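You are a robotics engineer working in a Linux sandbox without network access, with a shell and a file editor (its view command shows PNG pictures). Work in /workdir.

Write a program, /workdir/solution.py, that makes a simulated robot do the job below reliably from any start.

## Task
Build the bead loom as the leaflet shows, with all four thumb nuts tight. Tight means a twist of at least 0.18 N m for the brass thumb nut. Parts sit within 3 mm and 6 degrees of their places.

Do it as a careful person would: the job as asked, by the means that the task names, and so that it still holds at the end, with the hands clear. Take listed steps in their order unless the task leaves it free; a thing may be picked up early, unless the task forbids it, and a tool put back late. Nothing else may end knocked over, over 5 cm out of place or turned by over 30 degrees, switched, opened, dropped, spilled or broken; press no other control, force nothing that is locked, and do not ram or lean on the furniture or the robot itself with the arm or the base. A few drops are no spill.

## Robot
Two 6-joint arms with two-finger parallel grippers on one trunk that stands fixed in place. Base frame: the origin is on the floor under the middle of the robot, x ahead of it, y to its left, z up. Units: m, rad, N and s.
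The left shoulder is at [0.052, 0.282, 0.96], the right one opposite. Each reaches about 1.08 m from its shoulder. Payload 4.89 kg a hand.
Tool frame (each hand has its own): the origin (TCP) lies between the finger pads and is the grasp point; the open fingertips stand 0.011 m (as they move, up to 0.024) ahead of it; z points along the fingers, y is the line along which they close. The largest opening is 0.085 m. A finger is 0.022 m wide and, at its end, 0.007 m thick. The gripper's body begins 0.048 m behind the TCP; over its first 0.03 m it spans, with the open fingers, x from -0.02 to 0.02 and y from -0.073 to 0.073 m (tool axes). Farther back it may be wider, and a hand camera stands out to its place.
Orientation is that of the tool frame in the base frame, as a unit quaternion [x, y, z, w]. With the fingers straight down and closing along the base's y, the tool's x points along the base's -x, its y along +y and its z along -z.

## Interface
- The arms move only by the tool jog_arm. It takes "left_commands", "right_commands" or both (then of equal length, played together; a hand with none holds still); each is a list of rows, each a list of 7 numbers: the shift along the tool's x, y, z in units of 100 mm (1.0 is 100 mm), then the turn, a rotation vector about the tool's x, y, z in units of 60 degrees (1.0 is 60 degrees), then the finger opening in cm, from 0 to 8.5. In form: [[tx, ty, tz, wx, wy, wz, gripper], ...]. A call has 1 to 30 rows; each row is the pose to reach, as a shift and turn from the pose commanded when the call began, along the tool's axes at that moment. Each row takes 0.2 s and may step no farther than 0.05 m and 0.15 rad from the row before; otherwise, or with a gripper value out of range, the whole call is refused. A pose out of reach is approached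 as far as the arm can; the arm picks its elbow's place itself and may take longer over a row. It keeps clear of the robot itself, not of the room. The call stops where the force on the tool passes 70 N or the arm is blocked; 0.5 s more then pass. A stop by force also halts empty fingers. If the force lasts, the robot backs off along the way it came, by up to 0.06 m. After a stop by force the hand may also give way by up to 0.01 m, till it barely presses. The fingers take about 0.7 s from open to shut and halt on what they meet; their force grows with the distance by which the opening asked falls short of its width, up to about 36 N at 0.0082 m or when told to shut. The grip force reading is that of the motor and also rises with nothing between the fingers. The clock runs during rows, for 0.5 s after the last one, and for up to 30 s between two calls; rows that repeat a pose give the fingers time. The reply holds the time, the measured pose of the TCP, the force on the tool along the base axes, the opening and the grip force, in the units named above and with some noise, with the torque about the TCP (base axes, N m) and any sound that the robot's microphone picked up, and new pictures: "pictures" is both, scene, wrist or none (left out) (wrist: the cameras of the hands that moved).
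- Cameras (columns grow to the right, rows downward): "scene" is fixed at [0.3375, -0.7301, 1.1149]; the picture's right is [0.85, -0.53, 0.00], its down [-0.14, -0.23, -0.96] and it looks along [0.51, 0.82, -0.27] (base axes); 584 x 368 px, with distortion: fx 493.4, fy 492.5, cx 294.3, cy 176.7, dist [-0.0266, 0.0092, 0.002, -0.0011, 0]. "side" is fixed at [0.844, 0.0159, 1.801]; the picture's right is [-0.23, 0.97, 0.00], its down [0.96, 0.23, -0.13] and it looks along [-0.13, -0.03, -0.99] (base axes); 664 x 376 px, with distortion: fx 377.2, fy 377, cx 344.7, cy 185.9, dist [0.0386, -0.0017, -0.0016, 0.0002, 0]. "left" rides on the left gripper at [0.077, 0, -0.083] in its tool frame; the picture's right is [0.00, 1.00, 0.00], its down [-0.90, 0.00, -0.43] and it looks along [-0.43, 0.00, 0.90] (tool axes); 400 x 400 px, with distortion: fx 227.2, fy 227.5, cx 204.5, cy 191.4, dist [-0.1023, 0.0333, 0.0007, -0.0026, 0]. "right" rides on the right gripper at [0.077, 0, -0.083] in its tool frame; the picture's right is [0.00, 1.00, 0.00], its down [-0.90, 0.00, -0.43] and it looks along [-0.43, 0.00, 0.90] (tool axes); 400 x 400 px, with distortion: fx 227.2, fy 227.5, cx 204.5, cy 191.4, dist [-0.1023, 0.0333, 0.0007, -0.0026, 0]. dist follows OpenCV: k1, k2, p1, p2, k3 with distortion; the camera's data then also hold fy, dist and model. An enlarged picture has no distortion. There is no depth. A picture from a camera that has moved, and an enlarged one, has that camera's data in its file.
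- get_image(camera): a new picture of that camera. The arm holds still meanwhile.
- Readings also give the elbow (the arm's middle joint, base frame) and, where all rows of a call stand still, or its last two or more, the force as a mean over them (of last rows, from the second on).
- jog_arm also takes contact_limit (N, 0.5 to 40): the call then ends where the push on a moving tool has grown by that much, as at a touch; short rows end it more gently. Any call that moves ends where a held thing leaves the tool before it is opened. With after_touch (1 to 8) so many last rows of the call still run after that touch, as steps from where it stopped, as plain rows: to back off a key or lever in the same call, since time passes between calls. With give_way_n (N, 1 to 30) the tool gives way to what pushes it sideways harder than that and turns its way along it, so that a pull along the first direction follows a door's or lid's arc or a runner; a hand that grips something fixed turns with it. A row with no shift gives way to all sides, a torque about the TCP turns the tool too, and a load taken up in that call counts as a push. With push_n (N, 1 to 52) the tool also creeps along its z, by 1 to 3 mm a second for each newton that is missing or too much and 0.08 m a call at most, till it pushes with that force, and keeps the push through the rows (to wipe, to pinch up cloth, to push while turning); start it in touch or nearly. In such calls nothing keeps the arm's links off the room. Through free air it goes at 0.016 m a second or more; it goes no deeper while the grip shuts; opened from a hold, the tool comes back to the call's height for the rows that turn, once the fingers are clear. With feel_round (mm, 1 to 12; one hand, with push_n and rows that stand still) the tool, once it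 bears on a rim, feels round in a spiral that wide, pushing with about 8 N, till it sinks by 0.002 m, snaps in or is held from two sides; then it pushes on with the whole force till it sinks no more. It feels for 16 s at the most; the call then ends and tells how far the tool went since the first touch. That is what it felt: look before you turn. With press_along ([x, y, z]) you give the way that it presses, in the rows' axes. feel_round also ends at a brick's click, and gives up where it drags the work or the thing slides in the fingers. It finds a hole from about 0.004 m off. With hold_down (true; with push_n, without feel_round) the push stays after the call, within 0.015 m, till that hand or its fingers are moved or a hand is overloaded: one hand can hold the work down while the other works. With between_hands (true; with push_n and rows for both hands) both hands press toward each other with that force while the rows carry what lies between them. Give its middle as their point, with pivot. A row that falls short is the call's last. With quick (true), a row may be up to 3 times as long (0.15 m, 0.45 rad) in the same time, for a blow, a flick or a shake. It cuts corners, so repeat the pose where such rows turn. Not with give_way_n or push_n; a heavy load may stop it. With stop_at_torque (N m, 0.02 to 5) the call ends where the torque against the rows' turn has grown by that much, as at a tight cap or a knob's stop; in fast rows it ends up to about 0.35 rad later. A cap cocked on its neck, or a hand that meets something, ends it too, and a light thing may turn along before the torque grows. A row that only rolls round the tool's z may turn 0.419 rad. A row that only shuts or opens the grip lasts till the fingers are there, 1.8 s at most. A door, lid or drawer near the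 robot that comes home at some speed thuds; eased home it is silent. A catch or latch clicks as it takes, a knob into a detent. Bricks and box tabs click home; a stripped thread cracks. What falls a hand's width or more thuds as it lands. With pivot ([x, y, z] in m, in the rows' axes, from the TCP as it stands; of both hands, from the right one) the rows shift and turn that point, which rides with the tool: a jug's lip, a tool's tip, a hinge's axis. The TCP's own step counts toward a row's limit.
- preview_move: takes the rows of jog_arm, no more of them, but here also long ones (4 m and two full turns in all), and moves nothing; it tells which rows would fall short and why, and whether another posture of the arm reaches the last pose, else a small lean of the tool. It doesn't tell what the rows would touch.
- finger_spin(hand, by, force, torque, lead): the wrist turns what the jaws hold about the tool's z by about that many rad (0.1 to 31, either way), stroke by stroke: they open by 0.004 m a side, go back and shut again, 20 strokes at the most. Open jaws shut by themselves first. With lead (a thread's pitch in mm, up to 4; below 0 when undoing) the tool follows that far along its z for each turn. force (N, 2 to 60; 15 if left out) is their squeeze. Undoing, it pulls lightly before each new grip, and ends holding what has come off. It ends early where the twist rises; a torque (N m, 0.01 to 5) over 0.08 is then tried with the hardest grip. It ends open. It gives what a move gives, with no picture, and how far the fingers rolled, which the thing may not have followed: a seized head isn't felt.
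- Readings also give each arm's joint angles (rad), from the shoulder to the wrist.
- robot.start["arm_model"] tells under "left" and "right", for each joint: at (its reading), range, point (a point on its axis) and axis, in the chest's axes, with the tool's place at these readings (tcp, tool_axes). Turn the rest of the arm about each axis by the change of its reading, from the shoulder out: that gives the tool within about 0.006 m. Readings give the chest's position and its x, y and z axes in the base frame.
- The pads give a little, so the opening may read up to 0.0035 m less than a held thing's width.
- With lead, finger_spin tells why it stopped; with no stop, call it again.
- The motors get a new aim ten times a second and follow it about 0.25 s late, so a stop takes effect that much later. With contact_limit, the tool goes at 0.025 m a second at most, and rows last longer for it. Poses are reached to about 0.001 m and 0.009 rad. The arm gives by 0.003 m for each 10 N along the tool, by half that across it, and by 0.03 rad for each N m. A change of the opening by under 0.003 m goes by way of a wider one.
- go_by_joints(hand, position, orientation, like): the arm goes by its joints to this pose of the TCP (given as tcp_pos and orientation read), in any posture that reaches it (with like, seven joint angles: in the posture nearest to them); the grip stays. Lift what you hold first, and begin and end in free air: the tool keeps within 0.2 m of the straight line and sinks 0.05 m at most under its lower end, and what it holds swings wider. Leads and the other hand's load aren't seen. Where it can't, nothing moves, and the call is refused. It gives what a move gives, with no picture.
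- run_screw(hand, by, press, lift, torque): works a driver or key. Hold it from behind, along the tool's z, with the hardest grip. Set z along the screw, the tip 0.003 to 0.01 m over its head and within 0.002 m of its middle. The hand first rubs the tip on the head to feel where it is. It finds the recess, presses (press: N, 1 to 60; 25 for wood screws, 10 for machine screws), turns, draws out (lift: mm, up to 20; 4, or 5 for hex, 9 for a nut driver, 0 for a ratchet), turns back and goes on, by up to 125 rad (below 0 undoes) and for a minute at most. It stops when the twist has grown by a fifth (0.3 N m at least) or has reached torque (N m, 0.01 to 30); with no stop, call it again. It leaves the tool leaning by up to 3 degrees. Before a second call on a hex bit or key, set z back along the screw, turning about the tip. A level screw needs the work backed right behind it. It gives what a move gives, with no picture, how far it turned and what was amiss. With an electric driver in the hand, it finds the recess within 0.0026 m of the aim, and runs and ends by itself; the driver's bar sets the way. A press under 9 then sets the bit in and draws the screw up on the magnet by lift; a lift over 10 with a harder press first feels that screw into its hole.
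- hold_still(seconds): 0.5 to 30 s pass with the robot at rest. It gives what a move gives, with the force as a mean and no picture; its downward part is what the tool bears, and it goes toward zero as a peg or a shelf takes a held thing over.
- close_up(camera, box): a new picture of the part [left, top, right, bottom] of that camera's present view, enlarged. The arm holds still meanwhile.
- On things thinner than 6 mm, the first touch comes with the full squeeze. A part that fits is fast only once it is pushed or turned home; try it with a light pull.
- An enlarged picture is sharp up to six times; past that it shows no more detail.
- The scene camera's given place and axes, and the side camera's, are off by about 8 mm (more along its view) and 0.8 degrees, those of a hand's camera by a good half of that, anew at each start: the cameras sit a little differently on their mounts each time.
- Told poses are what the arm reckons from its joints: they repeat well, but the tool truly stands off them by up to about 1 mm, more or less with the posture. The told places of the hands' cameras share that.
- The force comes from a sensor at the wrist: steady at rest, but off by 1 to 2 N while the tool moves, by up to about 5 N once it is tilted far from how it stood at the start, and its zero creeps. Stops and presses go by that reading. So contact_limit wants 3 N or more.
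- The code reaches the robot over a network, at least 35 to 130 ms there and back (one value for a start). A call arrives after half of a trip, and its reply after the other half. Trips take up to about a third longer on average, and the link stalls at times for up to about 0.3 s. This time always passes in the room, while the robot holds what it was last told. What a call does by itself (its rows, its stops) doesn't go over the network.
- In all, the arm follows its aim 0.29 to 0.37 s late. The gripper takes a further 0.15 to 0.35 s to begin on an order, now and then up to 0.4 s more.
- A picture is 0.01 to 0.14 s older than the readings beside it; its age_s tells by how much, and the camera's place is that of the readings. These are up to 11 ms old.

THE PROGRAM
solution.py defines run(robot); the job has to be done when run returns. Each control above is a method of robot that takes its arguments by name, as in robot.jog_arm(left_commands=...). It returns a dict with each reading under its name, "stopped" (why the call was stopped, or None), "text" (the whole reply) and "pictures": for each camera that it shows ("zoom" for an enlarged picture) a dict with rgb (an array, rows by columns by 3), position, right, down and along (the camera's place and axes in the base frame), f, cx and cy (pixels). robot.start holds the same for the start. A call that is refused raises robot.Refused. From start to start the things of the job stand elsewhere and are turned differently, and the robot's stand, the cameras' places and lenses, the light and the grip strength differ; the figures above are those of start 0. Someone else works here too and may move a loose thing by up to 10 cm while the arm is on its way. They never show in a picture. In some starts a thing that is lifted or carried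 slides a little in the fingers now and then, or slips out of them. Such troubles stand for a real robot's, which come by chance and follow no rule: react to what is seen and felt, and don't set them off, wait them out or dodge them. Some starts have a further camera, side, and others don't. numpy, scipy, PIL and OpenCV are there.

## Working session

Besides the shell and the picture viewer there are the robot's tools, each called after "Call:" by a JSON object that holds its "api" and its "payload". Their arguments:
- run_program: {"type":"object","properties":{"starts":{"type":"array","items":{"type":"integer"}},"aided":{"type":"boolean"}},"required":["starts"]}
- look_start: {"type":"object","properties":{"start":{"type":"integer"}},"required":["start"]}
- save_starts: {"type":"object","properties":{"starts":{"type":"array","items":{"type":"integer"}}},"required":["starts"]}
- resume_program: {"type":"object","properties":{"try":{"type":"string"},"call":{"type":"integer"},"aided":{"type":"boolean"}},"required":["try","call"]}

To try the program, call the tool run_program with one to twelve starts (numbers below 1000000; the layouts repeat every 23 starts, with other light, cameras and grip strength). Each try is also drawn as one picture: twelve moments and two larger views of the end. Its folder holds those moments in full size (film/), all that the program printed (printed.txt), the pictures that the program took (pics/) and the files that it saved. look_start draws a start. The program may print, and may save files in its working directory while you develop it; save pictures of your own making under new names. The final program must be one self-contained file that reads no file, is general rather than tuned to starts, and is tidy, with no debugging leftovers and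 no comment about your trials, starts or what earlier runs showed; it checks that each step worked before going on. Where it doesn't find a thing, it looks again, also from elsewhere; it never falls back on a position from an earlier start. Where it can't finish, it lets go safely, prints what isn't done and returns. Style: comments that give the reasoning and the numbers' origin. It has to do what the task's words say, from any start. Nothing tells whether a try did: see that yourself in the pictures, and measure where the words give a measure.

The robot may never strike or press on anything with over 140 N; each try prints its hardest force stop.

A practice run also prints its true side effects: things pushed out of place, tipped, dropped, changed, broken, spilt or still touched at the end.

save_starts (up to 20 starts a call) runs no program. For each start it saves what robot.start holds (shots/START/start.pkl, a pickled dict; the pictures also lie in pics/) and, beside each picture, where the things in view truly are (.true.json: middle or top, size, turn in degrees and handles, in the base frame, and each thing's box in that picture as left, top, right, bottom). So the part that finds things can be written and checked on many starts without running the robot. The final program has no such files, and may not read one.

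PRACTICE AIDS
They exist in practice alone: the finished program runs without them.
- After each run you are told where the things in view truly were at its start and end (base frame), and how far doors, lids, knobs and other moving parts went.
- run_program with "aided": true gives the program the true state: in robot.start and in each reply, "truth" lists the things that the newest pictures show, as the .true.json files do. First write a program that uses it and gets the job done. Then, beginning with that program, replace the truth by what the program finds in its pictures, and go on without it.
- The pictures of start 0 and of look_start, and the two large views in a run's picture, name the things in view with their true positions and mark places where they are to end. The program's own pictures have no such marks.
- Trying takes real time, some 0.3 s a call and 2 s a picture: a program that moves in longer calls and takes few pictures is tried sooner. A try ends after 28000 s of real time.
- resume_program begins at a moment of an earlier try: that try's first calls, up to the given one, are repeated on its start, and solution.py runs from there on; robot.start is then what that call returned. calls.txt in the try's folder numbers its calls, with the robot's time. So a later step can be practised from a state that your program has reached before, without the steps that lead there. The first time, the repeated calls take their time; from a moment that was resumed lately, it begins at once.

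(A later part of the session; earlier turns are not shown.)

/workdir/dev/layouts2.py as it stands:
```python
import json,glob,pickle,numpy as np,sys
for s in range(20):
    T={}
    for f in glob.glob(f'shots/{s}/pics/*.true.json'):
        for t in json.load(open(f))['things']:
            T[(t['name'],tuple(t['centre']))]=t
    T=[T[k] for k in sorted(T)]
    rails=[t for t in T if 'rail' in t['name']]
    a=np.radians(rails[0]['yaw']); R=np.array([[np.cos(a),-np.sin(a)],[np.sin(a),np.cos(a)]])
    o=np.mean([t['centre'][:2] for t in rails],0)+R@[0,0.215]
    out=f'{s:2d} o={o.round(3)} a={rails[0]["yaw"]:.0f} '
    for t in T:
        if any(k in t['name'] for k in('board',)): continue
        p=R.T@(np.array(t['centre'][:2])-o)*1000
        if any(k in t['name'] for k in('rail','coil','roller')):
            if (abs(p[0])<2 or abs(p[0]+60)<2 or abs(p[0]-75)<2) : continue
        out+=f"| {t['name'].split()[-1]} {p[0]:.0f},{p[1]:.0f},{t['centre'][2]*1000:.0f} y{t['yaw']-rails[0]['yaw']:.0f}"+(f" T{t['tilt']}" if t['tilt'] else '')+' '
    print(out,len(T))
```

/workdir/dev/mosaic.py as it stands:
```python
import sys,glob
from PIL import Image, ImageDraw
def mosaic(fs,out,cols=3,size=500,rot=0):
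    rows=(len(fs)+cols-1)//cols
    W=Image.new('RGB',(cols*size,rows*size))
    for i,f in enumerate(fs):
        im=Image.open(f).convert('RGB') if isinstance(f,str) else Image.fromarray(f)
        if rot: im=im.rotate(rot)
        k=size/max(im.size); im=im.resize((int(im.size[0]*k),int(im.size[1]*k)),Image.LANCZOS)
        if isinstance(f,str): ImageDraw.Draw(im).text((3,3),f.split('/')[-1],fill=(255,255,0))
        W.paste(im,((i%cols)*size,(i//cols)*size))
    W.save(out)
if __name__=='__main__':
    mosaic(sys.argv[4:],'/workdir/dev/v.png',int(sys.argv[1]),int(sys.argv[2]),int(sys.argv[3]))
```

```bash
cd /workdir; cat src/c_vision.py src/f_arm.py
```

```text
# ---------------------------------------------------------------- pictures
# Mean and spread of each material's colour, measured against the felt in the same picture, which
# cancels exposure and colour cast: redness ln(R/G), yellowness -ln(B/G) - 1.3 redness, ln brightness.
MATERIALS = {
    "felt": ((0.0, 0.0, -0.1), (0.06, 0.05, 0.4)),
    "teal": ((-0.5, 0.9, 0.0), (0.25, 0.35, 0.5)),
    "brass": ((0.36, 0.52, 0.3), (0.09, 0.14, 0.55)),
    "dark": ((0.35, -0.1, -0.35), (0.1, 0.055, 0.55)),
    "wood": ((0.36, 0.06, 0.5), (0.035, 0.03, 0.27)),
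    "table": ((0.295, 0.105, 0.4), (0.025, 0.03, 0.4)),
    "steel": ((0.16, 0.02, 0.4), (0.04, 0.04, 0.35)),
    "black": ((0.17, 0.03, -1.2), (0.07, 0.07, 0.4)),
}


class Thing:
    def __init__(self, shape, frame):
        self.shape, self.frame = shape, frame
        self.support = 0.0

    @property
    def position(self):
        return self.frame[:3, 3]

    def distance(self, points):
        return box_distance(apply(inverse(self.frame), points), self.shape.solids)


class View:
    """One picture with its camera. `mount` holds the correction of the told camera pose."""

    def __init__(self, picture, mount=None, hands=()):
        self.rgb = np.ascontiguousarray(picture["rgb"])
        self.image = self.rgb.astype(np.float32)
        axes = np.column_stack([picture[k] for k in ("right", "down", "along")])
        self.told = pose(picture["position"], Rotation.from_matrix(axes).as_matrix())
        self.focal = np.array([picture["f"], picture.get("fy", picture["f"])], float)
        self.centre = np.array([picture["cx"], picture["cy"]], float)
        self.dist = np.array(picture.get("dist", np.zeros(5)), float)
        self.size = np.array(self.rgb.shape[1::-1])
        self.mount, self.hands = mount or Thing(None, np.eye(4)), list(hands)

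    @property
    def frame(self):
        return self.told @ self.mount.frame

    @property
    def eye(self):
        return self.frame[:3, 3]

    @cached_property
    def colours(self):
        red, green, blue = np.log(cv2.GaussianBlur(self.image, (0, 0), 0.8) + 4).transpose(2, 0, 1)
        return np.stack([red - green, green - blue - 1.3 * (red - green), (red + green + blue) / 3], axis=-1)

    @cached_property
    def blue(self):
        """Where the picture shows felt, whatever the camera's colour cast."""
        redness, yellowness, _ = self.colours.transpose(2, 0, 1)
        blueness = -yellowness - 1.3 * redness
        return (blueness > 0.12) & (blueness - redness > 0.25)

    @cached_property
    def materials(self):
        """For each material, how likely each pixel is to show it."""
        felt = np.median(self.colours[self.blue], axis=0) if self.blue.mean() > 0.01 else (-0.17, -0.03, 4.4)
        odds = {name: np.exp(-0.5 * (((self.colours - np.float32(felt) - np.float32(mean)) / np.float32(spread)) ** 2)
                             .sum(axis=2)) / np.float32(np.prod(spread) ** 0.5)
                for name, (mean, spread) in MATERIALS.items()}
        total = sum(odds.values()) + 0.02
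        return {name: value / total for name, value in odds.items()}

    def project(self, points):
        local = apply(inverse(self.frame), points)
        depth = np.maximum(local[..., 2], 1e-3)
        x, y = np.clip(local[..., 0] / depth, -3, 3), np.clip(local[..., 1] / depth, -3, 3)
        k1, k2, p1, p2, k3 = self.dist
        r2 = x * x + y * y
        radial = 1 + r2 * (k1 + r2 * (k2 + r2 * k3))
        bent = np.stack([x * radial + 2 * p1 * x * y + p2 * (r2 + 2 * x * x),
                         y * radial + p1 * (r2 + 2 * y * y) + 2 * p2 * x * y], axis=-1)
        return bent * self.focal + self.centre

    def sample(self, image, pixels):
        return cv2.remap(image, pixels.astype(np.float32), None, cv2.INTER_LINEAR)

    def shows(self, points, things):
        """Whether points lie in the picture and are hidden by none of the things."""
        pixels = self.project(points)
        seen = ((pixels > 3) & (pixels < self.size - 4)).all(axis=1)
        for thing in things:
            if seen.any():
                back = inverse(thing.frame)
                seen[seen] = ~sight_blocked(apply(back, points[seen]), apply(back, self.eye), thing.shape.cores)
        return seen

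    def uncovered(self, things):
        """A picture that is 0 on the hands and on these things and 1 elsewhere."""
        mask = np.ones(self.rgb.shape[:2], np.float32)
        for thing in (*self.hands, *things):
            for box in thing.shape.solids:
                corners = apply(thing.frame, list(itertools.product(*box.T)))
                if apply(inverse(self.frame), corners)[:, 2].min() > 0:
                    cv2.fillConvexPoly(mask, cv2.convexHull(np.int32(np.round(self.project(corners)))), 0)
        return mask


def find_edges(view, thing, blockers, reach):
    """Search across each visible model edge, `reach` pixels to both sides, for an edge in the picture.

    Returns the model points, the edge normals in the picture, the pixels found and their strength.
    """
    points, tangents, _ = thing.shape.edges_from(apply(inverse(thing.frame), view.eye))
    world = apply(thing.frame, points)
    seen = view.shows(world, blockers)
    if seen.sum() < 3:
        return None
    points, world = points[seen], world[seen]
    pixels = view.project(world)
    along = unit(view.project(world + MM * tangents[seen] @ thing.frame[:3, :3].T) - pixels)
    across = along[:, ::-1] * [-1, 1]
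    offsets = np.arange(-np.ceil(reach) - 1.5, np.ceil(reach) + 1.6, 0.5)
    line = pixels[:, None] + offsets[:, None] * across[:, None]
    profile = np.mean([view.sample(view.image, line + t * along[:, None]) for t in (-1.2, 0, 1.2)], axis=0)
    light = (profile / 255) ** 1.8  # the lens blurs light, not the gamma-coded grey values
    step = light[:, 3:] - light[:, :-3]
    offsets = (offsets[3:] + offsets[:-3]) / 2
    # Shadows and wood grain change the brightness alone, so a change of hue counts for more.
    ratio = np.log(profile[:, 3:] + 12) - np.log(profile[:, :-3] + 12)
    shade = ratio.mean(axis=2, keepdims=True)
    strength = np.sqrt(shade[..., 0] ** 2 + 4 * ((ratio - shade) ** 2).sum(axis=2))
    size = np.linalg.norm(step, axis=2)
    peak = (size[:, 1:-1] >= size[:, :-2]) & (size[:, 1:-1] > size[:, 2:])
    score = peak * np.sqrt(strength[:, 1:-1]) * np.exp(-0.5 * (offsets[1:-1] / (0.8 * reach)) ** 2)
    rows, best = np.arange(len(points)), score.argmax(axis=1) + 1
    left, middle, right = (size[rows, best + k] for k in (-1, 0, 1))
    offset = offsets[best] + 0.25 * np.clip((left - right) / np.minimum(left - 2 * middle + right, -1e-9), -1, 1)
    return points, across, pixels + offset[:, None] * across, strength[rows, best] * (score.max(axis=1) > 0)


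def fit(things, views, freedom, reaches, others=(), pads=None):
    """Move things until their model edges lie on the pictures' edges (robust Gauss-Newton).

    `freedom` is the spread allowed about each starting pose: three shifts and three turns, along
    the base axes or as a 6 x 6 matrix whose columns are the free motions. Given `pads`, a view
    and the finger pads in it, the correction of the views' camera is fitted too.
    """
    freedom = np.diag(freedom) if np.ndim(freedom) == 1 else freedom
    mount, count = views[0].mount, len(things) + 1
    basis = np.kron(np.eye(count), freedom)
    basis[-6:, -6:] = np.diag([5 * MM] * 3 + [0.01] * 3) * bool(pads)
    moved = np.zeros(6 * count)
    blockers = [*things, *(other for other in others if other not in things)]
    for reach in reaches:
        matches = [(i, thing, view, reach, find_edges(view, thing, view.hands + blockers, reach))
                   for i, thing in enumerate(things) for view in views]
        if pads:
            matches += 4 * [(-1, pads[1], pads[0], 2, find_edges(*pads, [], 2))]
        matches = [match for match in matches if match[-1] is not None]
        for _ in range(3):
            normal, gradient, tally = np.eye(6 * count), -moved.copy(), np.zeros((count, 2))
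            for i, thing, view, scale, (points, across, found, strength) in matches:
                world = apply(thing.frame, points)
                probes = view.project(world + 1e-4 * np.array([0 * X, X, Y, Z])[:, None])
                miss = ((found - probes[0]) * across).sum(axis=1)
                slope = ((probes[1:] - probes[0]) * across).sum(axis=2).T / 1e-4
                jacobian = np.zeros((len(points), count, 6))
                jacobian[:, i] = np.hstack([slope, np.cross(world - thing.position, slope)])
                local = slope @ view.frame[:3, :3]
                jacobian[:, -1] = -np.hstack([local, np.cross(apply(inverse(view.frame), world), local)])
                jacobian = jacobian.reshape(len(points), -1) @ basis
                clear = np.clip((strength - 0.04) / 0.3, 0, 1)
                weight = clear / (1 + (miss / (0.3 * scale)) ** 2) ** 2 / (0.5 * scale) ** 2
                normal += jacobian.T @ (jacobian * weight[:, None])
                gradient += jacobian.T @ (miss * weight)
                tally[i] += ((strength > 0.08) & (np.abs(miss) < 1)).sum(), len(miss)
            step = np.linalg.solve(normal, gradient)
            moved += step
            step = (basis @ step).reshape(-1, 6)
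            for thing, (hits, total), change in zip(things, tally, step):
                thing.frame = pose(thing.position + change[:3], turn(change[3:]) @ thing.frame[:3, :3])
                thing.support = hits / max(total, 20)
            mount.frame = mount.frame @ pose(step[-1, :3], turn(step[-1, 3:]))
            mount.support = tally[-1, 0] / max(tally[-1, 1], 20) if pads else mount.support


def find_pads(view, pads):
    """Shift a hand camera's mount until the pads' flanks lie on two light stripes in its picture."""
    light = np.ascontiguousarray(view.colours[..., 2])
    points, _, _, outward = pads.shape.rows.transpose(1, 0, 2)
    pairs = apply(inverse(view.told) @ pads.frame, np.stack([points - 1.2 * MM * outward, points + MM * outward]))
    shifts = np.array(list(itertools.product(range(-14, 15), repeat=3))) * MM
    inside, outside = (view.sample(light, view.project(apply(view.frame, row - shifts[:, None]))) for row in pairs)
    # The flank is evenly lit and about half as light again as the black rubber and plastic beside it.
    score = np.clip(inside - outside, -0.1, 0.35).mean(axis=1) - 0.5 * inside.std(axis=1)
    view.mount.frame = pose(shifts[score.argmax()])


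# ---------------------------------------------------------------- arms
DOWN = pose(axes=np.diag([-1.0, 1.0, -1.0]))  # fingers down, the hand camera toward the robot
OPEN = 85 * MM
ROLL_LIMIT = 2.95  # the last joint ends at 3.05 rad


class Trouble(Exception):
    """A step did not go as planned; the job looks again and makes a new attempt."""


def lean_and_yaw(tool):
    """Split a tool pose into a yaw about the vertical and, after it, a lean of the fingers."""
    lean = turn_between(-Z, tool[:3, 2])
    return turn_vector(lean), heading(-lean.T @ tool[:3, 0])


class Arm:
    def __init__(self, robot, readings, name):
        self.robot, self.readings, self.name = robot, readings, name
        model = robot.start["arm_model"][name]
        points, axes = np.array(model["point"]), np.array(model["axis"])
        hinge, wrist = axes[1], axes[5] * ((points[6] - points[5]) @ axes[5])
        self.shoulder = np.array(robot.start["chest position"]) + points[0]
        self.span = sum(np.linalg.norm(np.cross(points[b] - points[a], hinge)) for a, b in ((1, 3), (3, 4)))
        self.offset = (points[5] - points[0]) @ hinge
        self.wrist_link = np.linalg.norm(wrist)
        self.tool_length = np.linalg.norm(model["tcp"] - points[5] - wrist)
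        self.aim = self.tool
        self.opening = self.width
        self.camera = inverse(self.tool) @ View(robot.start["pictures"][name]).told
        self.mount = Thing(None, np.eye(4))
        self.calibrated = False

    @property
    def tool(self):
        return pose(self.read("tcp_pos"), Rotation.from_quat(self.read("orientation")).as_matrix())

    @property
    def width(self):
        return float(self.read("grip_width"))

    def read(self, key):
        return np.array(self.readings[f"{self.name}_{key}"])

    def note(self, reply):
        self.readings.update(reply)
        return reply

    def posture(self, tool):
        """Spare reach, roll of the last joint and nearness to the wrist's singularity at a tool pose."""
        fingers = tool[:3, 2]
        wrist = tool[:3, 3] - self.tool_length * fingers - self.shoulder
        bearing = heading(wrist) - np.arcsin(np.clip(self.offset / np.hypot(*wrist[:2]), -1, 1))
        hinge = np.array([-np.sin(bearing), np.cos(bearing), 0])
        link = unit(np.cross(fingers, hinge))
        stretch = np.linalg.norm(np.cross(wrist - self.wrist_link * link, hinge))
        roll = np.arctan2(np.cross(link, tool[:3, 0]) @ fingers, -link @ tool[:3, 0])
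        return min(self.span - stretch, stretch - 0.25), roll, abs(fingers @ hinge)

    def spare(self, *tools):
        """The least spare reach over some tool poses; below 0 where a joint does not allow one."""
        postures = [self.posture(tool) for tool in tools]
        return min(reach if abs(roll) < ROLL_LIMIT and sideways < 0.9 else -1 for reach, roll, sideways in postures)

    def route(self, start, goal, step):
        """Poses along a straight line, gently started and ended, rolling the way that the joint allows."""
        (lean, yaw), (end_lean, end_yaw) = lean_and_yaw(start), lean_and_yaw(goal)
        way = goal[:3, 3] - start[:3, 3]
        nearest = (end_yaw - yaw + np.pi) % (2 * np.pi) - np.pi
        options = []
        for sweep in (nearest, nearest - np.copysign(2 * np.pi, nearest)):
            rows = max(np.linalg.norm(way) / step, (abs(sweep) + np.linalg.norm(end_lean - lean)) / 0.14)
            count = int(np.ceil(1.25 * rows + 1e-6))
            t = np.arange(1, count + 1) / count
            poses = [pose(start[:3, 3] + s * way, turn(lean + s * (end_lean - lean)) @ turn((yaw + s * sweep) * Z))
                     @ DOWN for s in t - 0.25 * np.sin(2 * np.pi * t) / (2 * np.pi)]
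            rolls = np.unwrap([self.posture(p)[1] for p in (start, *poses)])
            options.append((max(np.abs(rolls).max(), ROLL_LIMIT + 0.08), poses))
        return min(options, key=lambda option: option[0])[1]

    def play(self, poses, **options):
        """Send tool poses as rows. Returns why the arm stopped early, or None."""
        while poses:
            rows, back = [], inverse(self.aim)
            for target in poses[:30]:
                step = back @ target
                if rows and np.linalg.norm(turn_vector(step)) > 2.8:
                    break
                rows.append([*map(float, step[:3, 3] / 0.1), *map(float, turn_vector(step) / (np.pi / 3)),
                             float(np.clip(self.opening, 0, OPEN) * 100)])
            reply = self.note(self.robot.jog_arm(**{f"{self.name}_commands": rows}, **options))
            self.aim, poses = poses[len(rows) - 1], poses[len(rows):]
            if reply["stopped"] or "push_n" in options:
                self.aim = self.tool
                return reply["stopped"]
        return None

    def move(self, *goals, opening=None, step=0.045):
        """Go through poses in free air and come to rest."""
        if opening is not None:
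            self.opening = opening
        poses = [self.aim]
        for goal in goals:
            poses += self.route(poses[-1], goal, step)
        stopped = self.play(poses[1:] + poses[-1:])
        error = inverse(self.aim) @ self.tool
        if stopped or np.linalg.norm(error[:3, 3]) > 6 * MM:
            self.aim = self.tool
            raise Trouble(f"the {self.name} arm did not arrive ({stopped or 'out of reach'})")
        # Rows count from the commanded pose, which is never told; let the readings pull its estimate along.
        self.aim = self.aim @ pose(0.25 * error[:3, 3], turn(0.25 * turn_vector(error)))

    def look(self, box=None):
        if box is None:
            picture = self.note(self.robot.get_image(camera=self.name))["pictures"][self.name]
        else:
            picture = self.note(self.robot.close_up(camera=self.name, box=box))["pictures"]["zoom"]
        return View(picture, self.mount, self.tool, self.width)

    def viewpoint(self, target, distance, yaw, slant):
        """The tool pose in reach that comes nearest to seeing a point from this distance, yaw and slant."""
        options = itertools.product((0, 0.15, 0.3, 0.45, 0.6), (0, 0.3, -0.3, 0.6, -0.6, 0.9, -0.9), (1, 0.85, 1.2))
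        for more, aside, scale in sorted(options, key=lambda o: o[0] + 0.4 * abs(o[1]) + abs(o[2] - 1)):
            sight = spin(Z, yaw + aside) @ spin(Y, -slant - more) @ pose(axes=np.column_stack([Y, X, -Z]))
            tool = pose(target) @ sight @ shift(z=-distance * scale) @ inverse(self.camera)
            if self.spare(tool) > 0.012 and tool[2, 3] > target[2] + 0.135:
                return tool
        return None
```

```bash
cd /workdir; cat dev/common.py dev/build.sh dev/x_survey.py dev/t8.py
```

```text
import sys,glob,pickle,time
sys.path.insert(0,'/workdir/dev')
for f in sorted(glob.glob('/workdir/src/[a-e]_*.py')): exec(compile(open(f).read(),f,'exec'))
from mosaic import mosaic
np.set_printoptions(precision=2,suppress=True,linewidth=170)
SH={'base':BASE,'dish':DISH,'side':SIDE,'rail':RAIL,'roller':ROLLER,'bar':COIL,'nut':NUT,'board':BOARD}
def from_truth(t):
    sh=SH.get(t['name'].split()[-1])
    if sh is None: return None
    p=np.array(t['centre'],float); yaw=np.radians(t['yaw'])
    if sh is BASE: p[2]-=0.042
    if sh is BOARD: p[2]=0.75; yaw+=np.pi/2
    if sh in(ROLLER,COIL): yaw+=np.pi/2
    return Thing(sh,pose(p,turn(Z*yaw)))
def mkview(s,mounts):
    h=s['cam']; r=s['read']
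    if h not in('left','right'): return View(s['pic'])
    tool=pose(r[h+'_tcp_pos'],Rotation.from_quat(r[h+'_orientation']).as_matrix())
    v=View(s['pic'],mounts[h],[Thing(make_hand(round(r[h+'_grip_width']*1000)),tool)]); v.opening=r[h+'_grip_width']; return v
def overlay(v,things,k=3,crop=None,found=None):
    im=cv2.resize(v.rgb,None,fx=k,fy=k,interpolation=cv2.INTER_CUBIC)
    for t in things:
        P,_,o=t.shape.edges_from(apply(inverse(t.frame),v.frame[:3,3]))
        W=apply(t.frame,P); s=v.shows(W,things+v.hands if t.shape.name!='pads' else [])
        for (u,w),oo in zip((v.project(W[s])+0.5)*k-0.5,o[s]):
            cv2.circle(im,(int(u*16),int(w*16)),int(16*1.1),(255,0,0) if oo.any() else (0,255,0),-1,cv2.LINE_AA,4)
    if crop: im=im[crop[1]*k:crop[3]*k,crop[0]*k:crop[2]*k]
    return im
def show(t): return f"{t.shape.name} {t.position*1000} rot {np.degrees(turn_vector(t.frame))} s={t.support:.2f}"
LEVEL=[0.02,0.02,0.02,1e-4,1e-4,0.1]

def truths(S):
    T=[]
    for s in S:
        for t in s['truth']:
            th=from_truth(t)
            if th and th.shape is not BOARD and not any(o.shape is th.shape and np.linalg.norm(o.position-th.position)<0.01 for o in T):
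                th.tilt=t['tilt'] if th.shape not in(ROLLER,COIL) else 0
                if th.shape is SIDE and th.tilt>80: th.frame=th.frame@spin(X,np.pi/2)
                T.append(th)
    rails=[t for t in T if t.shape is RAIL]
    return Thing(BOARD,pose([*np.mean([t.position[:2] for t in rails],0),0.75],rails[0].frame[:3,:3])@shift(y=0.215)),T
RUNS=sorted(glob.glob('/workdir/runs/012_*'))+['/workdir/runs/008_start13']

import json
def startview(r,h,mount):
    j=json.load(open(f'{r}/pics/000_{h}.json')); j['rgb']=cv2.imread(f'{r}/pics/000_{h}.png')[...,::-1]
    st=pickle.load(open('/workdir/shots/%s/start.pkl'%r.split('start')[-1],'rb'))
    if h not in('left','right'): return View(st['pictures'][h])
    tool=pose(st[h+'_tcp_pos'],Rotation.from_quat(st[h+'_orientation']).as_matrix())
    return View(st['pictures'][h],mount,[Thing(make_hand(85),tool)])
#!/bin/bash
# build.sh [extra files]: concatenates the sources (and development extras) into solution.py
cd /workdir; cat src/*.py "$@" > solution.py; python3 -m py_compile solution.py

import pickle,time
def run(robot):
    t0=time.time()
    readings=dict(robot.start)
    arms={h:Arm(robot,readings,h) for h in('left','right')}
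    T=robot.start['truth']
    rails=[t for t in T if 'rail' in t['name']]
    yaw=np.radians(rails[0]['yaw'])
    board=pose([*np.mean([t['centre'][:2] for t in rails],0),0.75],turn(Z*yaw))@shift(y=0.215)
    shots=[]
    use=[h for h in arms if arms[h].spare(board@shift(-0.1,0,0.1)@DOWN)>0]
    for sg in(1,-1):
        h=use[0] if sg==1 else use[-1]
        a=arms[h]; o=arms['right' if h=='left' else 'left']
        o.move(pose(o.shoulder+[0.40,0,0.05])@DOWN)
        for x,y,d,dy,sl in ((-0.02,0.36,0.33,0,0.35),(0.0,0.24,0.30,0.8,0.25),(-0.02,0.19,0.33,0,0.35),(-0.02,0.02,0.33,0,0.35),(0.0,0.10,0.30,-1.0,0.3)):
            tool=a.viewpoint(apply(board,[x,y*sg,0]),d,yaw+dy*sg,sl)
            if tool is None: print('no view',h,y); continue
            try: a.move(tool)
            except Trouble as e: print(e); continue
            r=a.note(robot.get_image(camera=h))
            shots.append(dict(tag='survey',cam=h,pic=r['pictures'][h],truth=r['truth']+T,read={k:v for k,v in readings.items() if k not in('pictures','truth','arm_model')}))
    pickle.dump(shots,open('shots.pkl','wb'))
    print('wall',round(t0%10000),round(time.time()%10000),use)
from common import *
ims=[];D=[]
for r in RUNS:
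    S=pickle.load(open(r+'/shots.pkl','rb'))
    for h in('left','right'):
        mounts={h:Thing(None,np.eye(4))}
        V=[mkview(s,mounts) for s in S if s['cam']==h]
        if not V: continue
        board,T=truths(S); M=mounts[h]
        v0=startview(r,h,M); pads=(v0,Thing(make_pads(0.085),v0.hands[0].frame))
        t0=time.time(); find_pads(*pads); c=M.position*1000
        fit([board],V,[0.01,0.01,0.01,1e-4,1e-4,0.02],[10,6,3,2],others=T,pads=pads)
        m1=M.frame.copy(); z1=board.position[2]
        use=[t for t in T if t.shape in(BASE,RAIL,SIDE) and t.tilt<5]
        fit([board]+use,V,[0.003,0.003,0.003,1e-4,1e-4,0.02],[3,2,1.5],others=T,pads=pads)
        t1=time.time()
        _,T0=truths(S); e=np.array([t.position-o.position for t,o in zip(T,T0) if t in use and t.support>0.7])
        pts,ac,fd,st=find_edges(*pads,[],2); miss=((fd-v0.project(apply(pads[1].frame,pts)))*ac).sum(1)
        print(r[-7:],h[0],c,m1[:3,3]*1000,np.degrees(turn_vector(m1)),'z %.1f'%(z1*1000),'|',M.position*1000,np.degrees(turn_vector(M.frame)),'z %.1f'%(board.position[2]*1000),'sup %.2f %.2f'%(M.support,board.support),'err',e.mean(0)*1000,np.array([np.median(miss[a:b]) for a,b in((0,17),(17,29),(29,31),(31,48),(48,60),(60,62))]).round(1))
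        D.append([*M.position*1000,*np.degrees(turn_vector(M.frame)),board.position[2]*1000,*e.mean(0)*1000])
print(np.mean(D,0),np.std(D,0))
```

```bash
cd /workdir; cat dev/x_proto.py dev/x_proto3.py; cat dev/mosaic.py; python3 dev/layouts2.py | head -150
```

```text
import pickle,time,traceback
LOG=open('log.txt','w')
np.set_printoptions(precision=1,suppress=True,linewidth=170)
def log(*a): print(*a,file=LOG,flush=True)
SH={'base':BASE,'dish':DISH,'side':SIDE,'rail':RAIL,'roller':ROLLER,'bar':COIL,'nut':NUT,'board':BOARD}
def from_truth(t):
    sh=SH.get(t['name'].split()[-1])
    if sh is None: return None
    p=np.array(t['centre'],float); yaw=np.radians(t['yaw'])
    if sh is BASE: p[2]-=0.042
    if sh is BOARD: p[2]=0.75; yaw+=np.pi/2
    if sh in(ROLLER,COIL): yaw+=np.pi/2
    return Thing(sh,pose(p,turn(Z*yaw)))
def run(robot):
    shots=[]
    try: go(robot,shots)
    except Exception: log(traceback.format_exc()); print(traceback.format_exc())
    pickle.dump(shots,open('shots.pkl','wb'))
def go(robot,shots):
    readings=dict(robot.start)
    L,R=[Arm(robot,readings,h) for h in('left','right')]
    T0=time.time()
    def brief(a,tag):
        log(tag,'t',readings['t'],'real %.0f'%(time.time()-T0),a.tool[:3,3]*1000,'F',a.read('contact_force'),'T',list(a.read('torque')),'w',a.width,a.read('grip_force'),readings.get('stopped'))
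        for l in readings['text'].split('\n'):
            if not l.startswith(('t:','left_','right_','chest','left joints','right joints')): log('   >>',l[:400])
    known={}
    def truth(cam='side'):
        r=robot.get_image(camera=cam); return r['truth']
    def find(sh,near,cam='side'):
        T=truth(cam); c=[(np.linalg.norm(from_truth(t).position[:2]-np.array(near)[:2]),i) for i,t in enumerate(T) if from_truth(t) and from_truth(t).shape is sh]
        t=T[min(c)[1]]; log('  truth',t['name'],t['centre'],t['yaw'],t['tilt'],'d %.1f'%(1000*min(c)[0])); return from_truth(t)
    def shot(a,tag):
        r=a.note(robot.get_image(camera=a.name))
        shots.append(dict(tag=tag,cam=a.name,pic=r['pictures'][a.name],truth=r['truth'],read={k:v for k,v in readings.items() if k not in('pictures','truth','arm_model')}))
    def up(f,h): return shift(z=h)@f
    def at(f,z): return up(f,z-f[2,3])
    def park(a): a.move(at(a.aim,0.95),pose(a.shoulder+[0.40,0,0.05])@DOWN)
    def grip(a,w):
        a.opening=w; a.play([a.aim])
    def lower(a,goal,step,limit):
        n=max(1,int(np.ceil(np.linalg.norm(goal[:3,3]-a.aim[:3,3])/step)))
        return a.play([pose(a.aim[:3,3]+(goal[:3,3]-a.aim[:3,3])*k/n,goal[:3,:3]) for k in range(1,n+1)],contact_limit=limit)
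    def pick(a,tool,w,tag):
        log('PICK',tag,'spare',a.spare(tool,at(tool,0.9)))
        a.move(at(a.aim,max(a.aim[2,3],0.92)),at(tool,0.9),opening=w); shot(a,tag+' hover')
        a.move(tool); shot(a,tag+' low'); grip(a,0); brief(a,'gripped')
        a.move(up(tool,0.03),step=0.02); a.move(at(tool,0.92)); brief(a,'lifted'); shot(a,tag+' held')
    def place(a,tool,enter,w,tag):
        log('PLACE',tag,'spare',a.spare(tool,at(tool,0.92)))
        a.move(at(tool,0.92),up(tool,enter+0.006)); shot(a,tag+' over'); brief(a,'over')
        if enter>0.012:
            lower(a,up(tool,enter-0.008),0.002,6); brief(a,'entered')
            lower(a,up(tool,0.003),0.02,8); brief(a,'slid')
        lower(a,up(tool,-0.003),0.0015,4); brief(a,'seated'); shot(a,tag+' seated')
        grip(a,w); a.move(up(a.aim,0.06)); shot(a,tag+' after')
    park(R); park(L)
    base=find(BASE,[0.875,0.025])
    # base
    stud=np.array([50,-40,0])*MM if base.frame[1,0]>0 else np.array([-50,40,0])*MM
    opts=[np.array([x,y,0])*MM for x,y in STUDS]
    stud=max(opts,key=lambda s:apply(base.frame,s)@[-1,1,0])
    g=pose(stud+[0,0,0.062],turn(Z*(heading(stud)+np.pi/2)))@DOWN
    g=max([g,g@spin(Z,np.pi)],key=lambda q:-(base.frame@q)[0,0])
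    t=base.frame@g
    L.move(at(t,0.9),opening=0.03); shot(L,'base hover'); L.move(t); shot(L,'base low'); grip(L,0); brief(L,'base gripped')
    L.move(up(t,0.012),step=0.01); brief(L,'base up'); find(BASE,base.position)
    t2=shift(x=-0.058)@t
    L.move(up(t2,0.012),step=0.02); lower(L,up(t2,-0.002),0.002,8); brief(L,'base down'); grip(L,0.03); L.move(at(t2,0.92)); park(L)
    base=find(BASE,[0.817,0.025]); B=base.frame
    if B[1,0]<0: B=B@spin(Z,np.pi)
    # dish
    d=find(DISH,[0.70,-0.07]); g=shift(z=(-6*MM+fingertip(0.056)))@DOWN
    pick(R,d.frame@g,0.075,'dish'); place(R,B@shift(z=(PLATE+9)*MM)@g,0.008,0.066,'dish'); park(R); find(DISH,B[:3,3])
    for y,v in((0.215,-40),(0.27,40)):
        s=find(SIDE,[0.81,y]); g=shift(z=0.023)@DOWN
        pick(L,s.frame@g,0.04,'side'); 
        tgt=B@shift(0,v*MM,(PLATE+25)*MM)@spin(Z,np.pi)
        L.move(at(L.aim,0.93)); place(L,tgt@g,(STUD_TOP-PLATE)*MM,0.03,'side'); park(L); find(SIDE,tgt[:3,3])
    for sh,arms,ys,notch,dz in((ROLLER,(L,L),0.334,ROLLER_NOTCH,8),(COIL,(R,R),-0.281,COIL_NOTCH,6)):
        for a,x,sg in zip(arms,(0.75,0.885),(-1,1) if sh is ROLLER else (1,-1)):
            s=find(sh,[x,ys]); f=s.frame if s.frame[0,0]>0 else s.frame@spin(Z,np.pi)
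            g=shift(z=-dz*MM)@spin(Y,-0.2)@shift(z=fingertip(0.02))@DOWN
            pick(a,f@g,0.04,sh.name)
            tgt=B@shift(sg*notch[0]*MM,0,(PLATE+50-notch[1]+4)*MM)@spin(Z,-np.pi/2)
            place(a,tgt@g,notch[1]*MM,0.03,sh.name); park(a); find(sh,tgt[:3,3])
    for y,v in((-0.165,-40),(-0.215,40)):
        s=find(RAIL,[0.81,y]); f=s.frame if s.frame[0,0]>0 else s.frame@spin(Z,np.pi); g=shift(x=-0.02,z=-4*MM+fingertip(0.016))@DOWN
        pick(R,f@g,0.036,'rail'); tgt=B@shift(0,v*MM,(PLATE+54.5)*MM)
        place(R,tgt@g,(STUD_TOP-PLATE-50)*MM,0.03,'rail'); park(R); find(RAIL,tgt[:3,3])
    for a,near,(u,v),kw in((L,[0.628,0.077],(50,40),dict(torque=0.3)),(R,[0.661,0.016],(-50,40),dict(torque=0.25,force=30)),(R,[0.758,-0.332],(-50,-40),dict())):
        s=find(NUT,near); g=shift(z=-4*MM+fingertip(0.026))@DOWN
        pick(a,pose(s.position)@g,0.045,'nut')
        t=pose(apply(B,np.array([u,v,STUD_TOP+7])*MM))@g
        a.move(at(t,0.92),up(t,0.006)); shot(a,'nut over'); lower(a,up(t,-0.006),0.001,4); brief(a,'nut on stud'); shot(a,'nut on'); 
        for k in range(4):
            a.note(robot.finger_spin(hand=a.name,by=31,lead=1.0,**kw)); a.aim=a.tool; brief(a,'spin'); shot(a,'nut spun')
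            for t in shots[-1]['truth']:
                if 'nut' in t['name'] or 'base' in t['name']: log('     ',{k:v for k,v in t.items() if k not in('box','size')})
            if 'twist' in readings['text'] or 'torque' in (readings['stopped'] or ''): break
        a.opening=0.045; a.move(up(a.aim,0.06)); park(a)

import pickle,time,traceback
LOG=open('log.txt','w')
np.set_printoptions(precision=1,suppress=True,linewidth=170)
def log(*a): print(*a,file=LOG,flush=True)
SH={'base':BASE,'dish':DISH,'side':SIDE,'rail':RAIL,'roller':ROLLER,'bar':COIL,'nut':NUT,'board':BOARD}
def from_truth(t):
    sh=SH.get(t['name'].split()[-1])
    if sh is None: return None
    p=np.array(t['centre'],float); yaw=np.radians(t['yaw'])
    if sh is BASE: p[2]-=0.042
    if sh is BOARD: p[2]=0.75; yaw+=np.pi/2
    if sh in(ROLLER,COIL): yaw+=np.pi/2
    return Thing(sh,pose(p,turn(Z*yaw)))
def run(robot):
    shots=[]
    try: go(robot,shots)
    except Exception: log(traceback.format_exc()); print(traceback.format_exc())
    pickle.dump(shots,open('shots.pkl','wb'))
def go(robot,shots):
    log(sorted(robot.start.keys()))
    robot.start.setdefault('arm_model',{'left': {'at': [0.18099, 0.05568, 0.0, 1.83068, 1.88618, 1.57045, 0.18099], 'range': [[-2.96706, 2.96706], [-1.65806, 1.95477], [0.0, 0.0], [0.03491, 2.86234], [-1.15192, 4.76475], [-2.96706, 2.96706], [-3.05433, 3.05433]], 'point': [[0.06, 0.42, 0.0], [0.0352, 0.2843, 0.0], [0.0352, 0.2843, 0.0], [0.082, 0.4089, 0.4243], [0.4486, 0.3418, 0.3027], [0.4257, 0.2168, 0.3027], [0.524, 0.1988, 0.2027]], 'axis': [[0.0, 0.0, -1.0], [0.18, 0.9837, 0.0], [0.0, 0.0, 0.0], [0.18, 0.9837, 0.0], [-0.18, -0.9837, 0.0], [0.9837, -0.18, -0.0001], [0.0002, 0.0003, 1.0]], 'slides': [False, False, False, False, False, False, False], 'tcp': [0.524, 0.1988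, 0.0606], 'tool_axes': [[-1.0, 0.0, 0.0002], [0.0, 1.0, -0.0003], [-0.0002, -0.0003, -1.0]]}, 'right': {'at': [0.01047, 0.39375, 0.0, 1.41302, 1.80642, 1.5708, 0.01117], 'range': [[-2.96706, 2.96706], [-1.65806, 1.95477], [0.0, 0.0], [0.03491, 2.86234], [-1.15192, 4.76475], [-2.96706, 2.96706], [-3.05433, 3.05433]], 'point': [[0.06, -0.42, 0.0], [0.0586, -0.282, 0.0], [0.0586, -0.282, 0.0], [0.223, -0.4113, 0.3925], [0.6041, -0.4073, 0.3008], [0.6028, -0.2803, 0.3008], [0.7027, -0.2792, 0.2008]], 'axis': [[0.0, 0.0, 1.0], [-0.0105, 0.9999, 0.0], [0.0, 0.0, 0.0], [-0.0105, 0.9999, 0.0], [0.0105, -0.9999, 0.0], [-0.9999, -0.0105, 0.0005], [-0.0005, -0.0001, -1.0]], 'slides': [False, False, False, False, False, False, False], 'tcp': [0.7027, -0.2793, 0.0587], 'tool_axes': [[-1.0, 0.0006, 0.0005], [0.0006, 1.0, -0.0001], [-0.0005, -0.0001, -1.0]]}}); robot.start.setdefault('chest position',[0,0,0.9603])
    pics={h:robot.get_image(camera=h) for h in('left','right')}
    robot.start.update(pics['right']); robot.start['pictures']={h:pics[h]['pictures'][h] for h in pics}
    readings=dict(robot.start)
    L,R=[Arm(robot,readings,h) for h in('left','right')]
    T0=time.time()
    def brief(a,tag):
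        log(tag,'t',readings['t'],'real %.0f'%(time.time()-T0),a.tool[:3,3]*1000,'F',a.read('contact_force'),'T',list(a.read('torque')),'w',a.width,a.read('grip_force'),readings.get('stopped'))
        for l in readings['text'].split('\n'):
            if not l.startswith(('t:','left_','right_','chest','left joints','right joints')): log('   >>',l[:400])
    known={}
    def truth(cam='side'):
        r=robot.get_image(camera=cam); return r['truth']
    def find(sh,near,cam='side'):
        T=truth(cam); c=[(np.linalg.norm(from_truth(t).position[:2]-np.array(near)[:2]),i) for i,t in enumerate(T) if from_truth(t) and from_truth(t).shape is sh]
        t=T[min(c)[1]]; log('  truth',t['name'],t['centre'],t['yaw'],t['tilt'],'d %.1f'%(1000*min(c)[0])); return from_truth(t)
    def shot(a,tag):
        r=a.note(robot.get_image(camera=a.name))
        shots.append(dict(tag=tag,cam=a.name,pic=r['pictures'][a.name],truth=r['truth'],read={k:v for k,v in readings.items() if k not in('pictures','truth','arm_model')}))
    def up(f,h): return shift(z=h)@f
    def at(f,z): return up(f,z-f[2,3])
    def park(a): a.move(at(a.aim,0.9),pose(a.shoulder+[0.40,0,0.05])@DOWN)
    def grip(a,w):
        a.opening=w; a.play([a.aim])
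    def lower(a,goal,step,limit):
        n=max(1,int(np.ceil(np.linalg.norm(goal[:3,3]-a.aim[:3,3])/step)))
        return a.play([pose(a.aim[:3,3]+(goal[:3,3]-a.aim[:3,3])*k/n,goal[:3,:3]) for k in range(1,n+1)],contact_limit=limit)
    def pick(a,tool,w,tag):
        log('PICK',tag,'spare',a.spare(tool,at(tool,0.9)))
        a.move(at(a.aim,max(a.aim[2,3],0.92)),at(tool,0.9),opening=w); shot(a,tag+' hover')
        a.move(tool); shot(a,tag+' low'); grip(a,0); brief(a,'gripped')
        a.move(up(tool,0.03),step=0.02); a.move(at(tool,0.92)); brief(a,'lifted'); shot(a,tag+' held')
    def place(a,tool,enter,w,tag):
        log('PLACE',tag,'spare',a.spare(tool,at(tool,0.92)))
        a.move(at(tool,0.92),up(tool,enter+0.006)); shot(a,tag+' over'); brief(a,'over')
        if enter>0.012:
            lower(a,up(tool,enter-0.008),0.002,6); brief(a,'entered')
            lower(a,up(tool,0.003),0.02,8); brief(a,'slid')
        lower(a,up(tool,-0.003),0.0015,4); brief(a,'seated'); shot(a,tag+' seated')
        grip(a,w); a.move(up(a.aim,0.06)); shot(a,tag+' after')


    B=pose([0.817,0.024,0.75],turn(Z*np.radians(89.0)))
    def raw(a,poses,ops,**kw):
        back=inverse(a.aim); rows=[]
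        for p,o in zip(poses,ops):
            st=back@p; rows.append([*map(float,st[:3,3]/0.1),*map(float,turn_vector(st)/(np.pi/3)),o*100])
        a.note(robot.jog_arm(**{a.name+'_commands':rows},**kw)); a.aim=a.tool
    def wiggle(a,n,r,push):
        c=a.aim; ps=[shift(r*min(1,(k+1)/6)*np.cos(k*0.9),r*min(1,(k+1)/6)*np.sin(k*0.9))@c for k in range(n-1)]+[c]
        raw(a,ps,[0]*n,push_n=push,press_along=[0,0,1])
    a=R; c=at(a.aim,0.8459); a.move(c); grip(a,0); brief(a,'regripped')
    try: wiggle(a,14,0.001,4)
    except robot.Refused as e: log('refused',e); raw(a,[a.aim]*3,[0]*3,push_n=4)
    brief(a,'wiggled'); c=at(a.aim,0.849)
    for dx,dy in ((0,0),(-0.8,0),(0.8,0),(0,-0.8),(0,0.8),(0,0)):
        a.move(at(a.aim,0.849),shift(dx*MM,dy*MM)@c); lower(a,at(a.aim,0.838),0.0015,4); brief(a,f'probe {dx} {dy}')
        if a.tool[2,3]>0.843:
            if dx+dy<0: raw(a,[a.aim]*3,[0]*3,push_n=8,feel_round=2); brief(a,'   felt')
            else: wiggle(a,14,0.001,4); brief(a,'   wiggled')
    grip(a,0.03); a.move(at(a.aim,0.88)); park(R); find(BASE,B[:3,3])
    s=find(RAIL,[0.81,-0.215]); f=s.frame if s.frame[0,0]>0 else s.frame@spin(Z,np.pi); g=shift(z=-4*MM+fingertip(0.016))@DOWN
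    pick(R,f@g,0.036,'rail'); t=B@shift(0,40*MM,(PLATE+54.5)*MM)@g
    a.move(at(t,0.92),up(t,0.017)); wiggle(a,24,0.001,4); brief(a,'rail 2 wiggled'); grip(a,0.03); a.move(at(a.aim,0.9)); park(R); find(RAIL,t[:3,3])
    base=find(BASE,B[:3,3]); B[:2,3]=base.position[:2]
    def stroke(a,angle,rate,lead,grip_,back,**kw):
        n=int(np.ceil(abs(angle)/rate)); rows=[[0,0,0,0,0,0,grip_]]
        rows+=[[0,0,lead*k/n*10,0,0,angle*k/n/(np.pi/3),grip_] for k in range(1,n+1)]
        if back:
            rows+=[rows[-1][:6]+[3.4]]+[[0,0,lead*10,0,0,angle*(1-k/n)/(np.pi/3),3.4] for k in range(1,n+1)]
        r=a.note(robot.jog_arm(**{a.name+'_commands':rows},**kw)); a.aim=a.tool; return r
    def nuts(cam):
        for t in truth(cam):
            if ('nut' in t['name'] and t['centre'][2]>0.8) or 'base' in t['name']: log('     ',t['name'],t['centre'],t['yaw'],t['tilt'])
    for a,near,(u,v),gr in((L,[0.628,0.077],(50,40),2.2),(R,[0.661,0.016],(-50,40),0)):
        s=find(NUT,near); g=shift(z=-2*MM+fingertip(0.026))@DOWN
        pick(a,pose(s.position)@g,0.045,'nut')
        t=pose(apply(B,np.array([u,v,STUD_TOP+7])*MM))@g
        roll=a.posture(t)[1]; log('roll',roll,a.posture(t@spin(Z,0.3))[1])
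        sg=np.sign(a.posture(t@spin(Z,0.3))[1]-roll)
        t=t@spin(Z,(-2.85*sg-roll)*sg)
        a.move(at(t,0.9),up(t,0.006)); lower(a,up(t,-0.006),0.001,4); brief(a,'nut on stud'); log(a.read('joint angles').tolist())
        for k in range(9):
            r=stroke(a,5.7,0.41,0.0009+(0.001 if k==0 else 0),gr,True,stop_at_torque=0.12); brief(a,f'stroke {k}'); log(a.read('joint angles').tolist()); nuts(a.name)
            if r['stopped']: break
        a.note(robot.hold_still(seconds=1)); brief(a,'still')
        grip(a,0.034); a.move(t@shift(z=t[2,3]-a.aim[2,3])@spin(Z,2.0)); a.note(robot.hold_still(seconds=1)); brief(a,'open still')
        for k in range(6):
            r=stroke(a,0.12,0.03,0,0,False); brief(a,f'tight {k}'); a.note(robot.hold_still(seconds=0.5)); brief(a,'  still'); nuts(a.name)
            if abs(a.read('torque')[2])>0.36: break
        grip(a,0.045); a.move(at(a.aim,0.9)); park(a)
import sys,glob
from PIL import Image, ImageDraw
def mosaic(fs,out,cols=3,size=500,rot=0):
    rows=(len(fs)+cols-1)//cols
    W=Image.new('RGB',(cols*size,rows*size))
    for i,f in enumerate(fs):
        im=Image.open(f).convert('RGB') if isinstance(f,str) else Image.fromarray(f)
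        if rot: im=im.rotate(rot)
        k=size/max(im.size); im=im.resize((int(im.size[0]*k),int(im.size[1]*k)),Image.LANCZOS)
        if isinstance(f,str): ImageDraw.Draw(im).text((3,3),f.split('/')[-1],fill=(255,255,0))
        W.paste(im,((i%cols)*size,(i//cols)*size))
    W.save(out)
if __name__=='__main__':
    mosaic(sys.argv[4:],'/workdir/dev/v.png',int(sys.argv[1]),int(sys.argv[2]),int(sys.argv[3]))
 0 o=[0.81  0.025] a=0 | base 65,0,792 y-90 | nut -180,-58,747 y70 | nut -175,-123,749 y-35 T22 | nut -62,-135,757 y47 | nut -41,-73,757 y-61 | side 0,190,775 y0 | side 0,245,775 y0 | dish -112,-3,759 y77  15
 1 o=[0.858 0.031] a=0 | base 64,0,792 y-90 | nut -159,91,757 y2 | nut -112,-145,757 y-69 | nut -43,-150,757 y51 | nut -8,-346,757 y-63 | side -70,262,775 y-177 | side -1,190,775 y0 | dish -82,7,759 y28  14
 2 o=[0.625 0.52 ] a=45 | base 66,-0,792 y-90 | nut -190,34,747 y-17 | nut -195,-121,747 y-4 | nut -86,-147,757 y-194 | nut -107,-352,757 y33 | side -70,267,775 y0 | side -0,190,775 y0 | dish -74,75,759 y-90  14
 3 o=[0.81  0.025] a=0 | base 65,0,792 y-90 | nut -197,-135,747 y49 | nut -191,-64,747 y55 | nut -187,-184,747 y-83 | nut -44,129,757 y133 | side 0,190,775 y0 | side 0,245,775 y0 | dish -133,56,759 y168  15
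 4 o=[0.81  0.125] a=0 | base 65,0,792 y-90 | nut -176,-226,749 y87 T23 | nut -151,-138,757 y-22 | nut -103,-90,757 y-124 | nut 43,-394,747 y-142 | side -33,204,775 y-177 | side 0,245,775 y0 | dish -64,104,759 y-69  15
 5 o=[ 0.86  -0.025] a=0 | base 65,-0,792 y-90 | nut -175,160,749 y-81 T22 | nut -121,-346,757 y146 | nut -42,-71,757 y141 | nut -23,-14,757 y-26 | side 0,190,775 y0 | side 53,411,748 y173 T90 | dish -182,-84,755 y-88 T13  14
 6 o=[0.81  0.075] a=0 | base 65,0,792 y-90 | nut -182,-158,747 y-165 | nut -148,-33,757 y22 | nut -142,105,757 y-20 | nut -42,-107,757 y97 | side 0,190,775 y0 | side 0,245,775 y0 | dish -59,7,759 y87  15
 7 o=[0.86  0.025] a=0 | base 65,0,792 y-90 | nut -180,165,747 y92 | nut -173,-248,752 y-98 T63 | nut -172,85,752 y64 T56 | nut -127,13,757 y-80 | side 0,190,775 y0 | side 0,245,775 y0 | dish -69,92,759 y151  14
 8 o=[0.81  0.075] a=0 | base 65,0,792 y-90 | nut -191,97,747 y-27 | nut -189,40,747 y-111 | nut -158,-122,757 y-71 | nut -149,-344,757 y72 | side 0,190,775 y0 | side 0,245,775 y0 | dish -59,88,759 y88  15
 9 o=[0.86  0.075] a=0 | base 65,0,792 y-90 | nut -174,-168,751 y-98 T47 | nut -159,-325,757 y-162 | nut -153,-79,757 y-115 | nut 14,264,757 y111 | side -79,391,748 y-180 T90 | side 0,190,775 y0 | dish -126,102,759 y35  15
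10 o=[ 0.86  -0.025] a=0 | base 65,-0,792 y-90 | nut -174,-231,750 y158 T47 | nut -138,-59,757 y-114 | nut -104,-341,757 y-97 | nut -37,-3,757 y-177 | side 0,190,775 y0 | side 0,245,775 y0 | dish -44,93,759 y-76  15
11 o=[0.86  0.075] a=0 | base 65,0,792 y-90 | nut -173,197,751 y-155 T51 | nut -163,-109,757 y81 | nut -100,-370,749 y-76 T23 | nut -61,-143,757 y12 | side -32,262,775 y6 | side 0,190,775 y0 | dish -113,43,759 y147  15
12 o=[0.86  0.025] a=0 | base 65,0,792 y-90 | nut -182,3,747 y-176 | nut -178,-272,749 y83 T16 | nut -174,162,751 y-117 T47 | nut -24,-113,757 y-27 | side 0,190,775 y0 | side 85,400,748 y179 T90 | dish -54,13,759 y-67  14
13 o=[0.86  0.125] a=0 | base 46,13,792 y92 | nut -153,-93,757 y159 | nut -106,-34,757 y-126 | nut -89,192,757 y96 | nut 78,-378,747 y164 | side -162,228,775 y96 | side 120,390,748 y174 T90 | dish -75,75,759 y-90  15
14 o=[0.81  0.125] a=0 | base 65,0,792 y-90 | nut -175,-17,749 y60 T23 | nut -132,129,757 y-179 | nut -99,-16,757 y-62 | nut -18,-392,747 y107 | side 0,190,775 y0 | side 0,245,775 y0 | dish -84,-109,759 y-132  15
15 o=[ 0.81  -0.025] a=0 | base 65,-0,792 y-90 | nut -193,61,747 y121 | nut -173,-236,751 y84 T52 | nut -148,100,757 y-173 | nut -119,-115,757 y-14 | side 0,190,775 y0 | side 121,393,765 y-17 | dish -75,75,759 y-90  15
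16 o=[ 0.81  -0.025] a=0 | base 65,-0,792 y-90 | nut -185,-4,747 y21 | nut -178,45,749 y67 T16 | nut -157,-295,757 y53 | nut -54,-82,757 y-3 | side -53,380,765 y179 | side 0,190,775 y0 | dish -154,-106,759 y69  14
17 o=[0.81  0.075] a=0 | base 65,0,792 y-90 | nut -173,210,751 y156 T54 | nut -74,154,757 y17 | nut -43,-375,747 y-22 | nut -20,81,757 y-2 | side 0,190,775 y0 | side 0,245,775 y0 | dish -111,380,755 y-172 T11  14
18 o=[0.81  0.025] a=0 | base 65,0,792 y-90 | nut -182,52,747 y-143 | nut -174,176,751 y-82 T47 | nut -149,-9,757 y-102 | nut -52,-357,757 y104 | side 0,190,775 y0 | side 0,245,775 y0 | dish -107,-97,759 y1  15
19 o=[ 0.81  -0.025] a=0 | base 65,-0,792 y-90 | nut -190,62,747 y-108 | nut -187,-191,747 y-45 | nut -95,-375,747 y140 | nut -21,117,757 y-73 | side 0,190,775 y0 | side 0,245,775 y0 | dish -85,22,759 y-178  15
```

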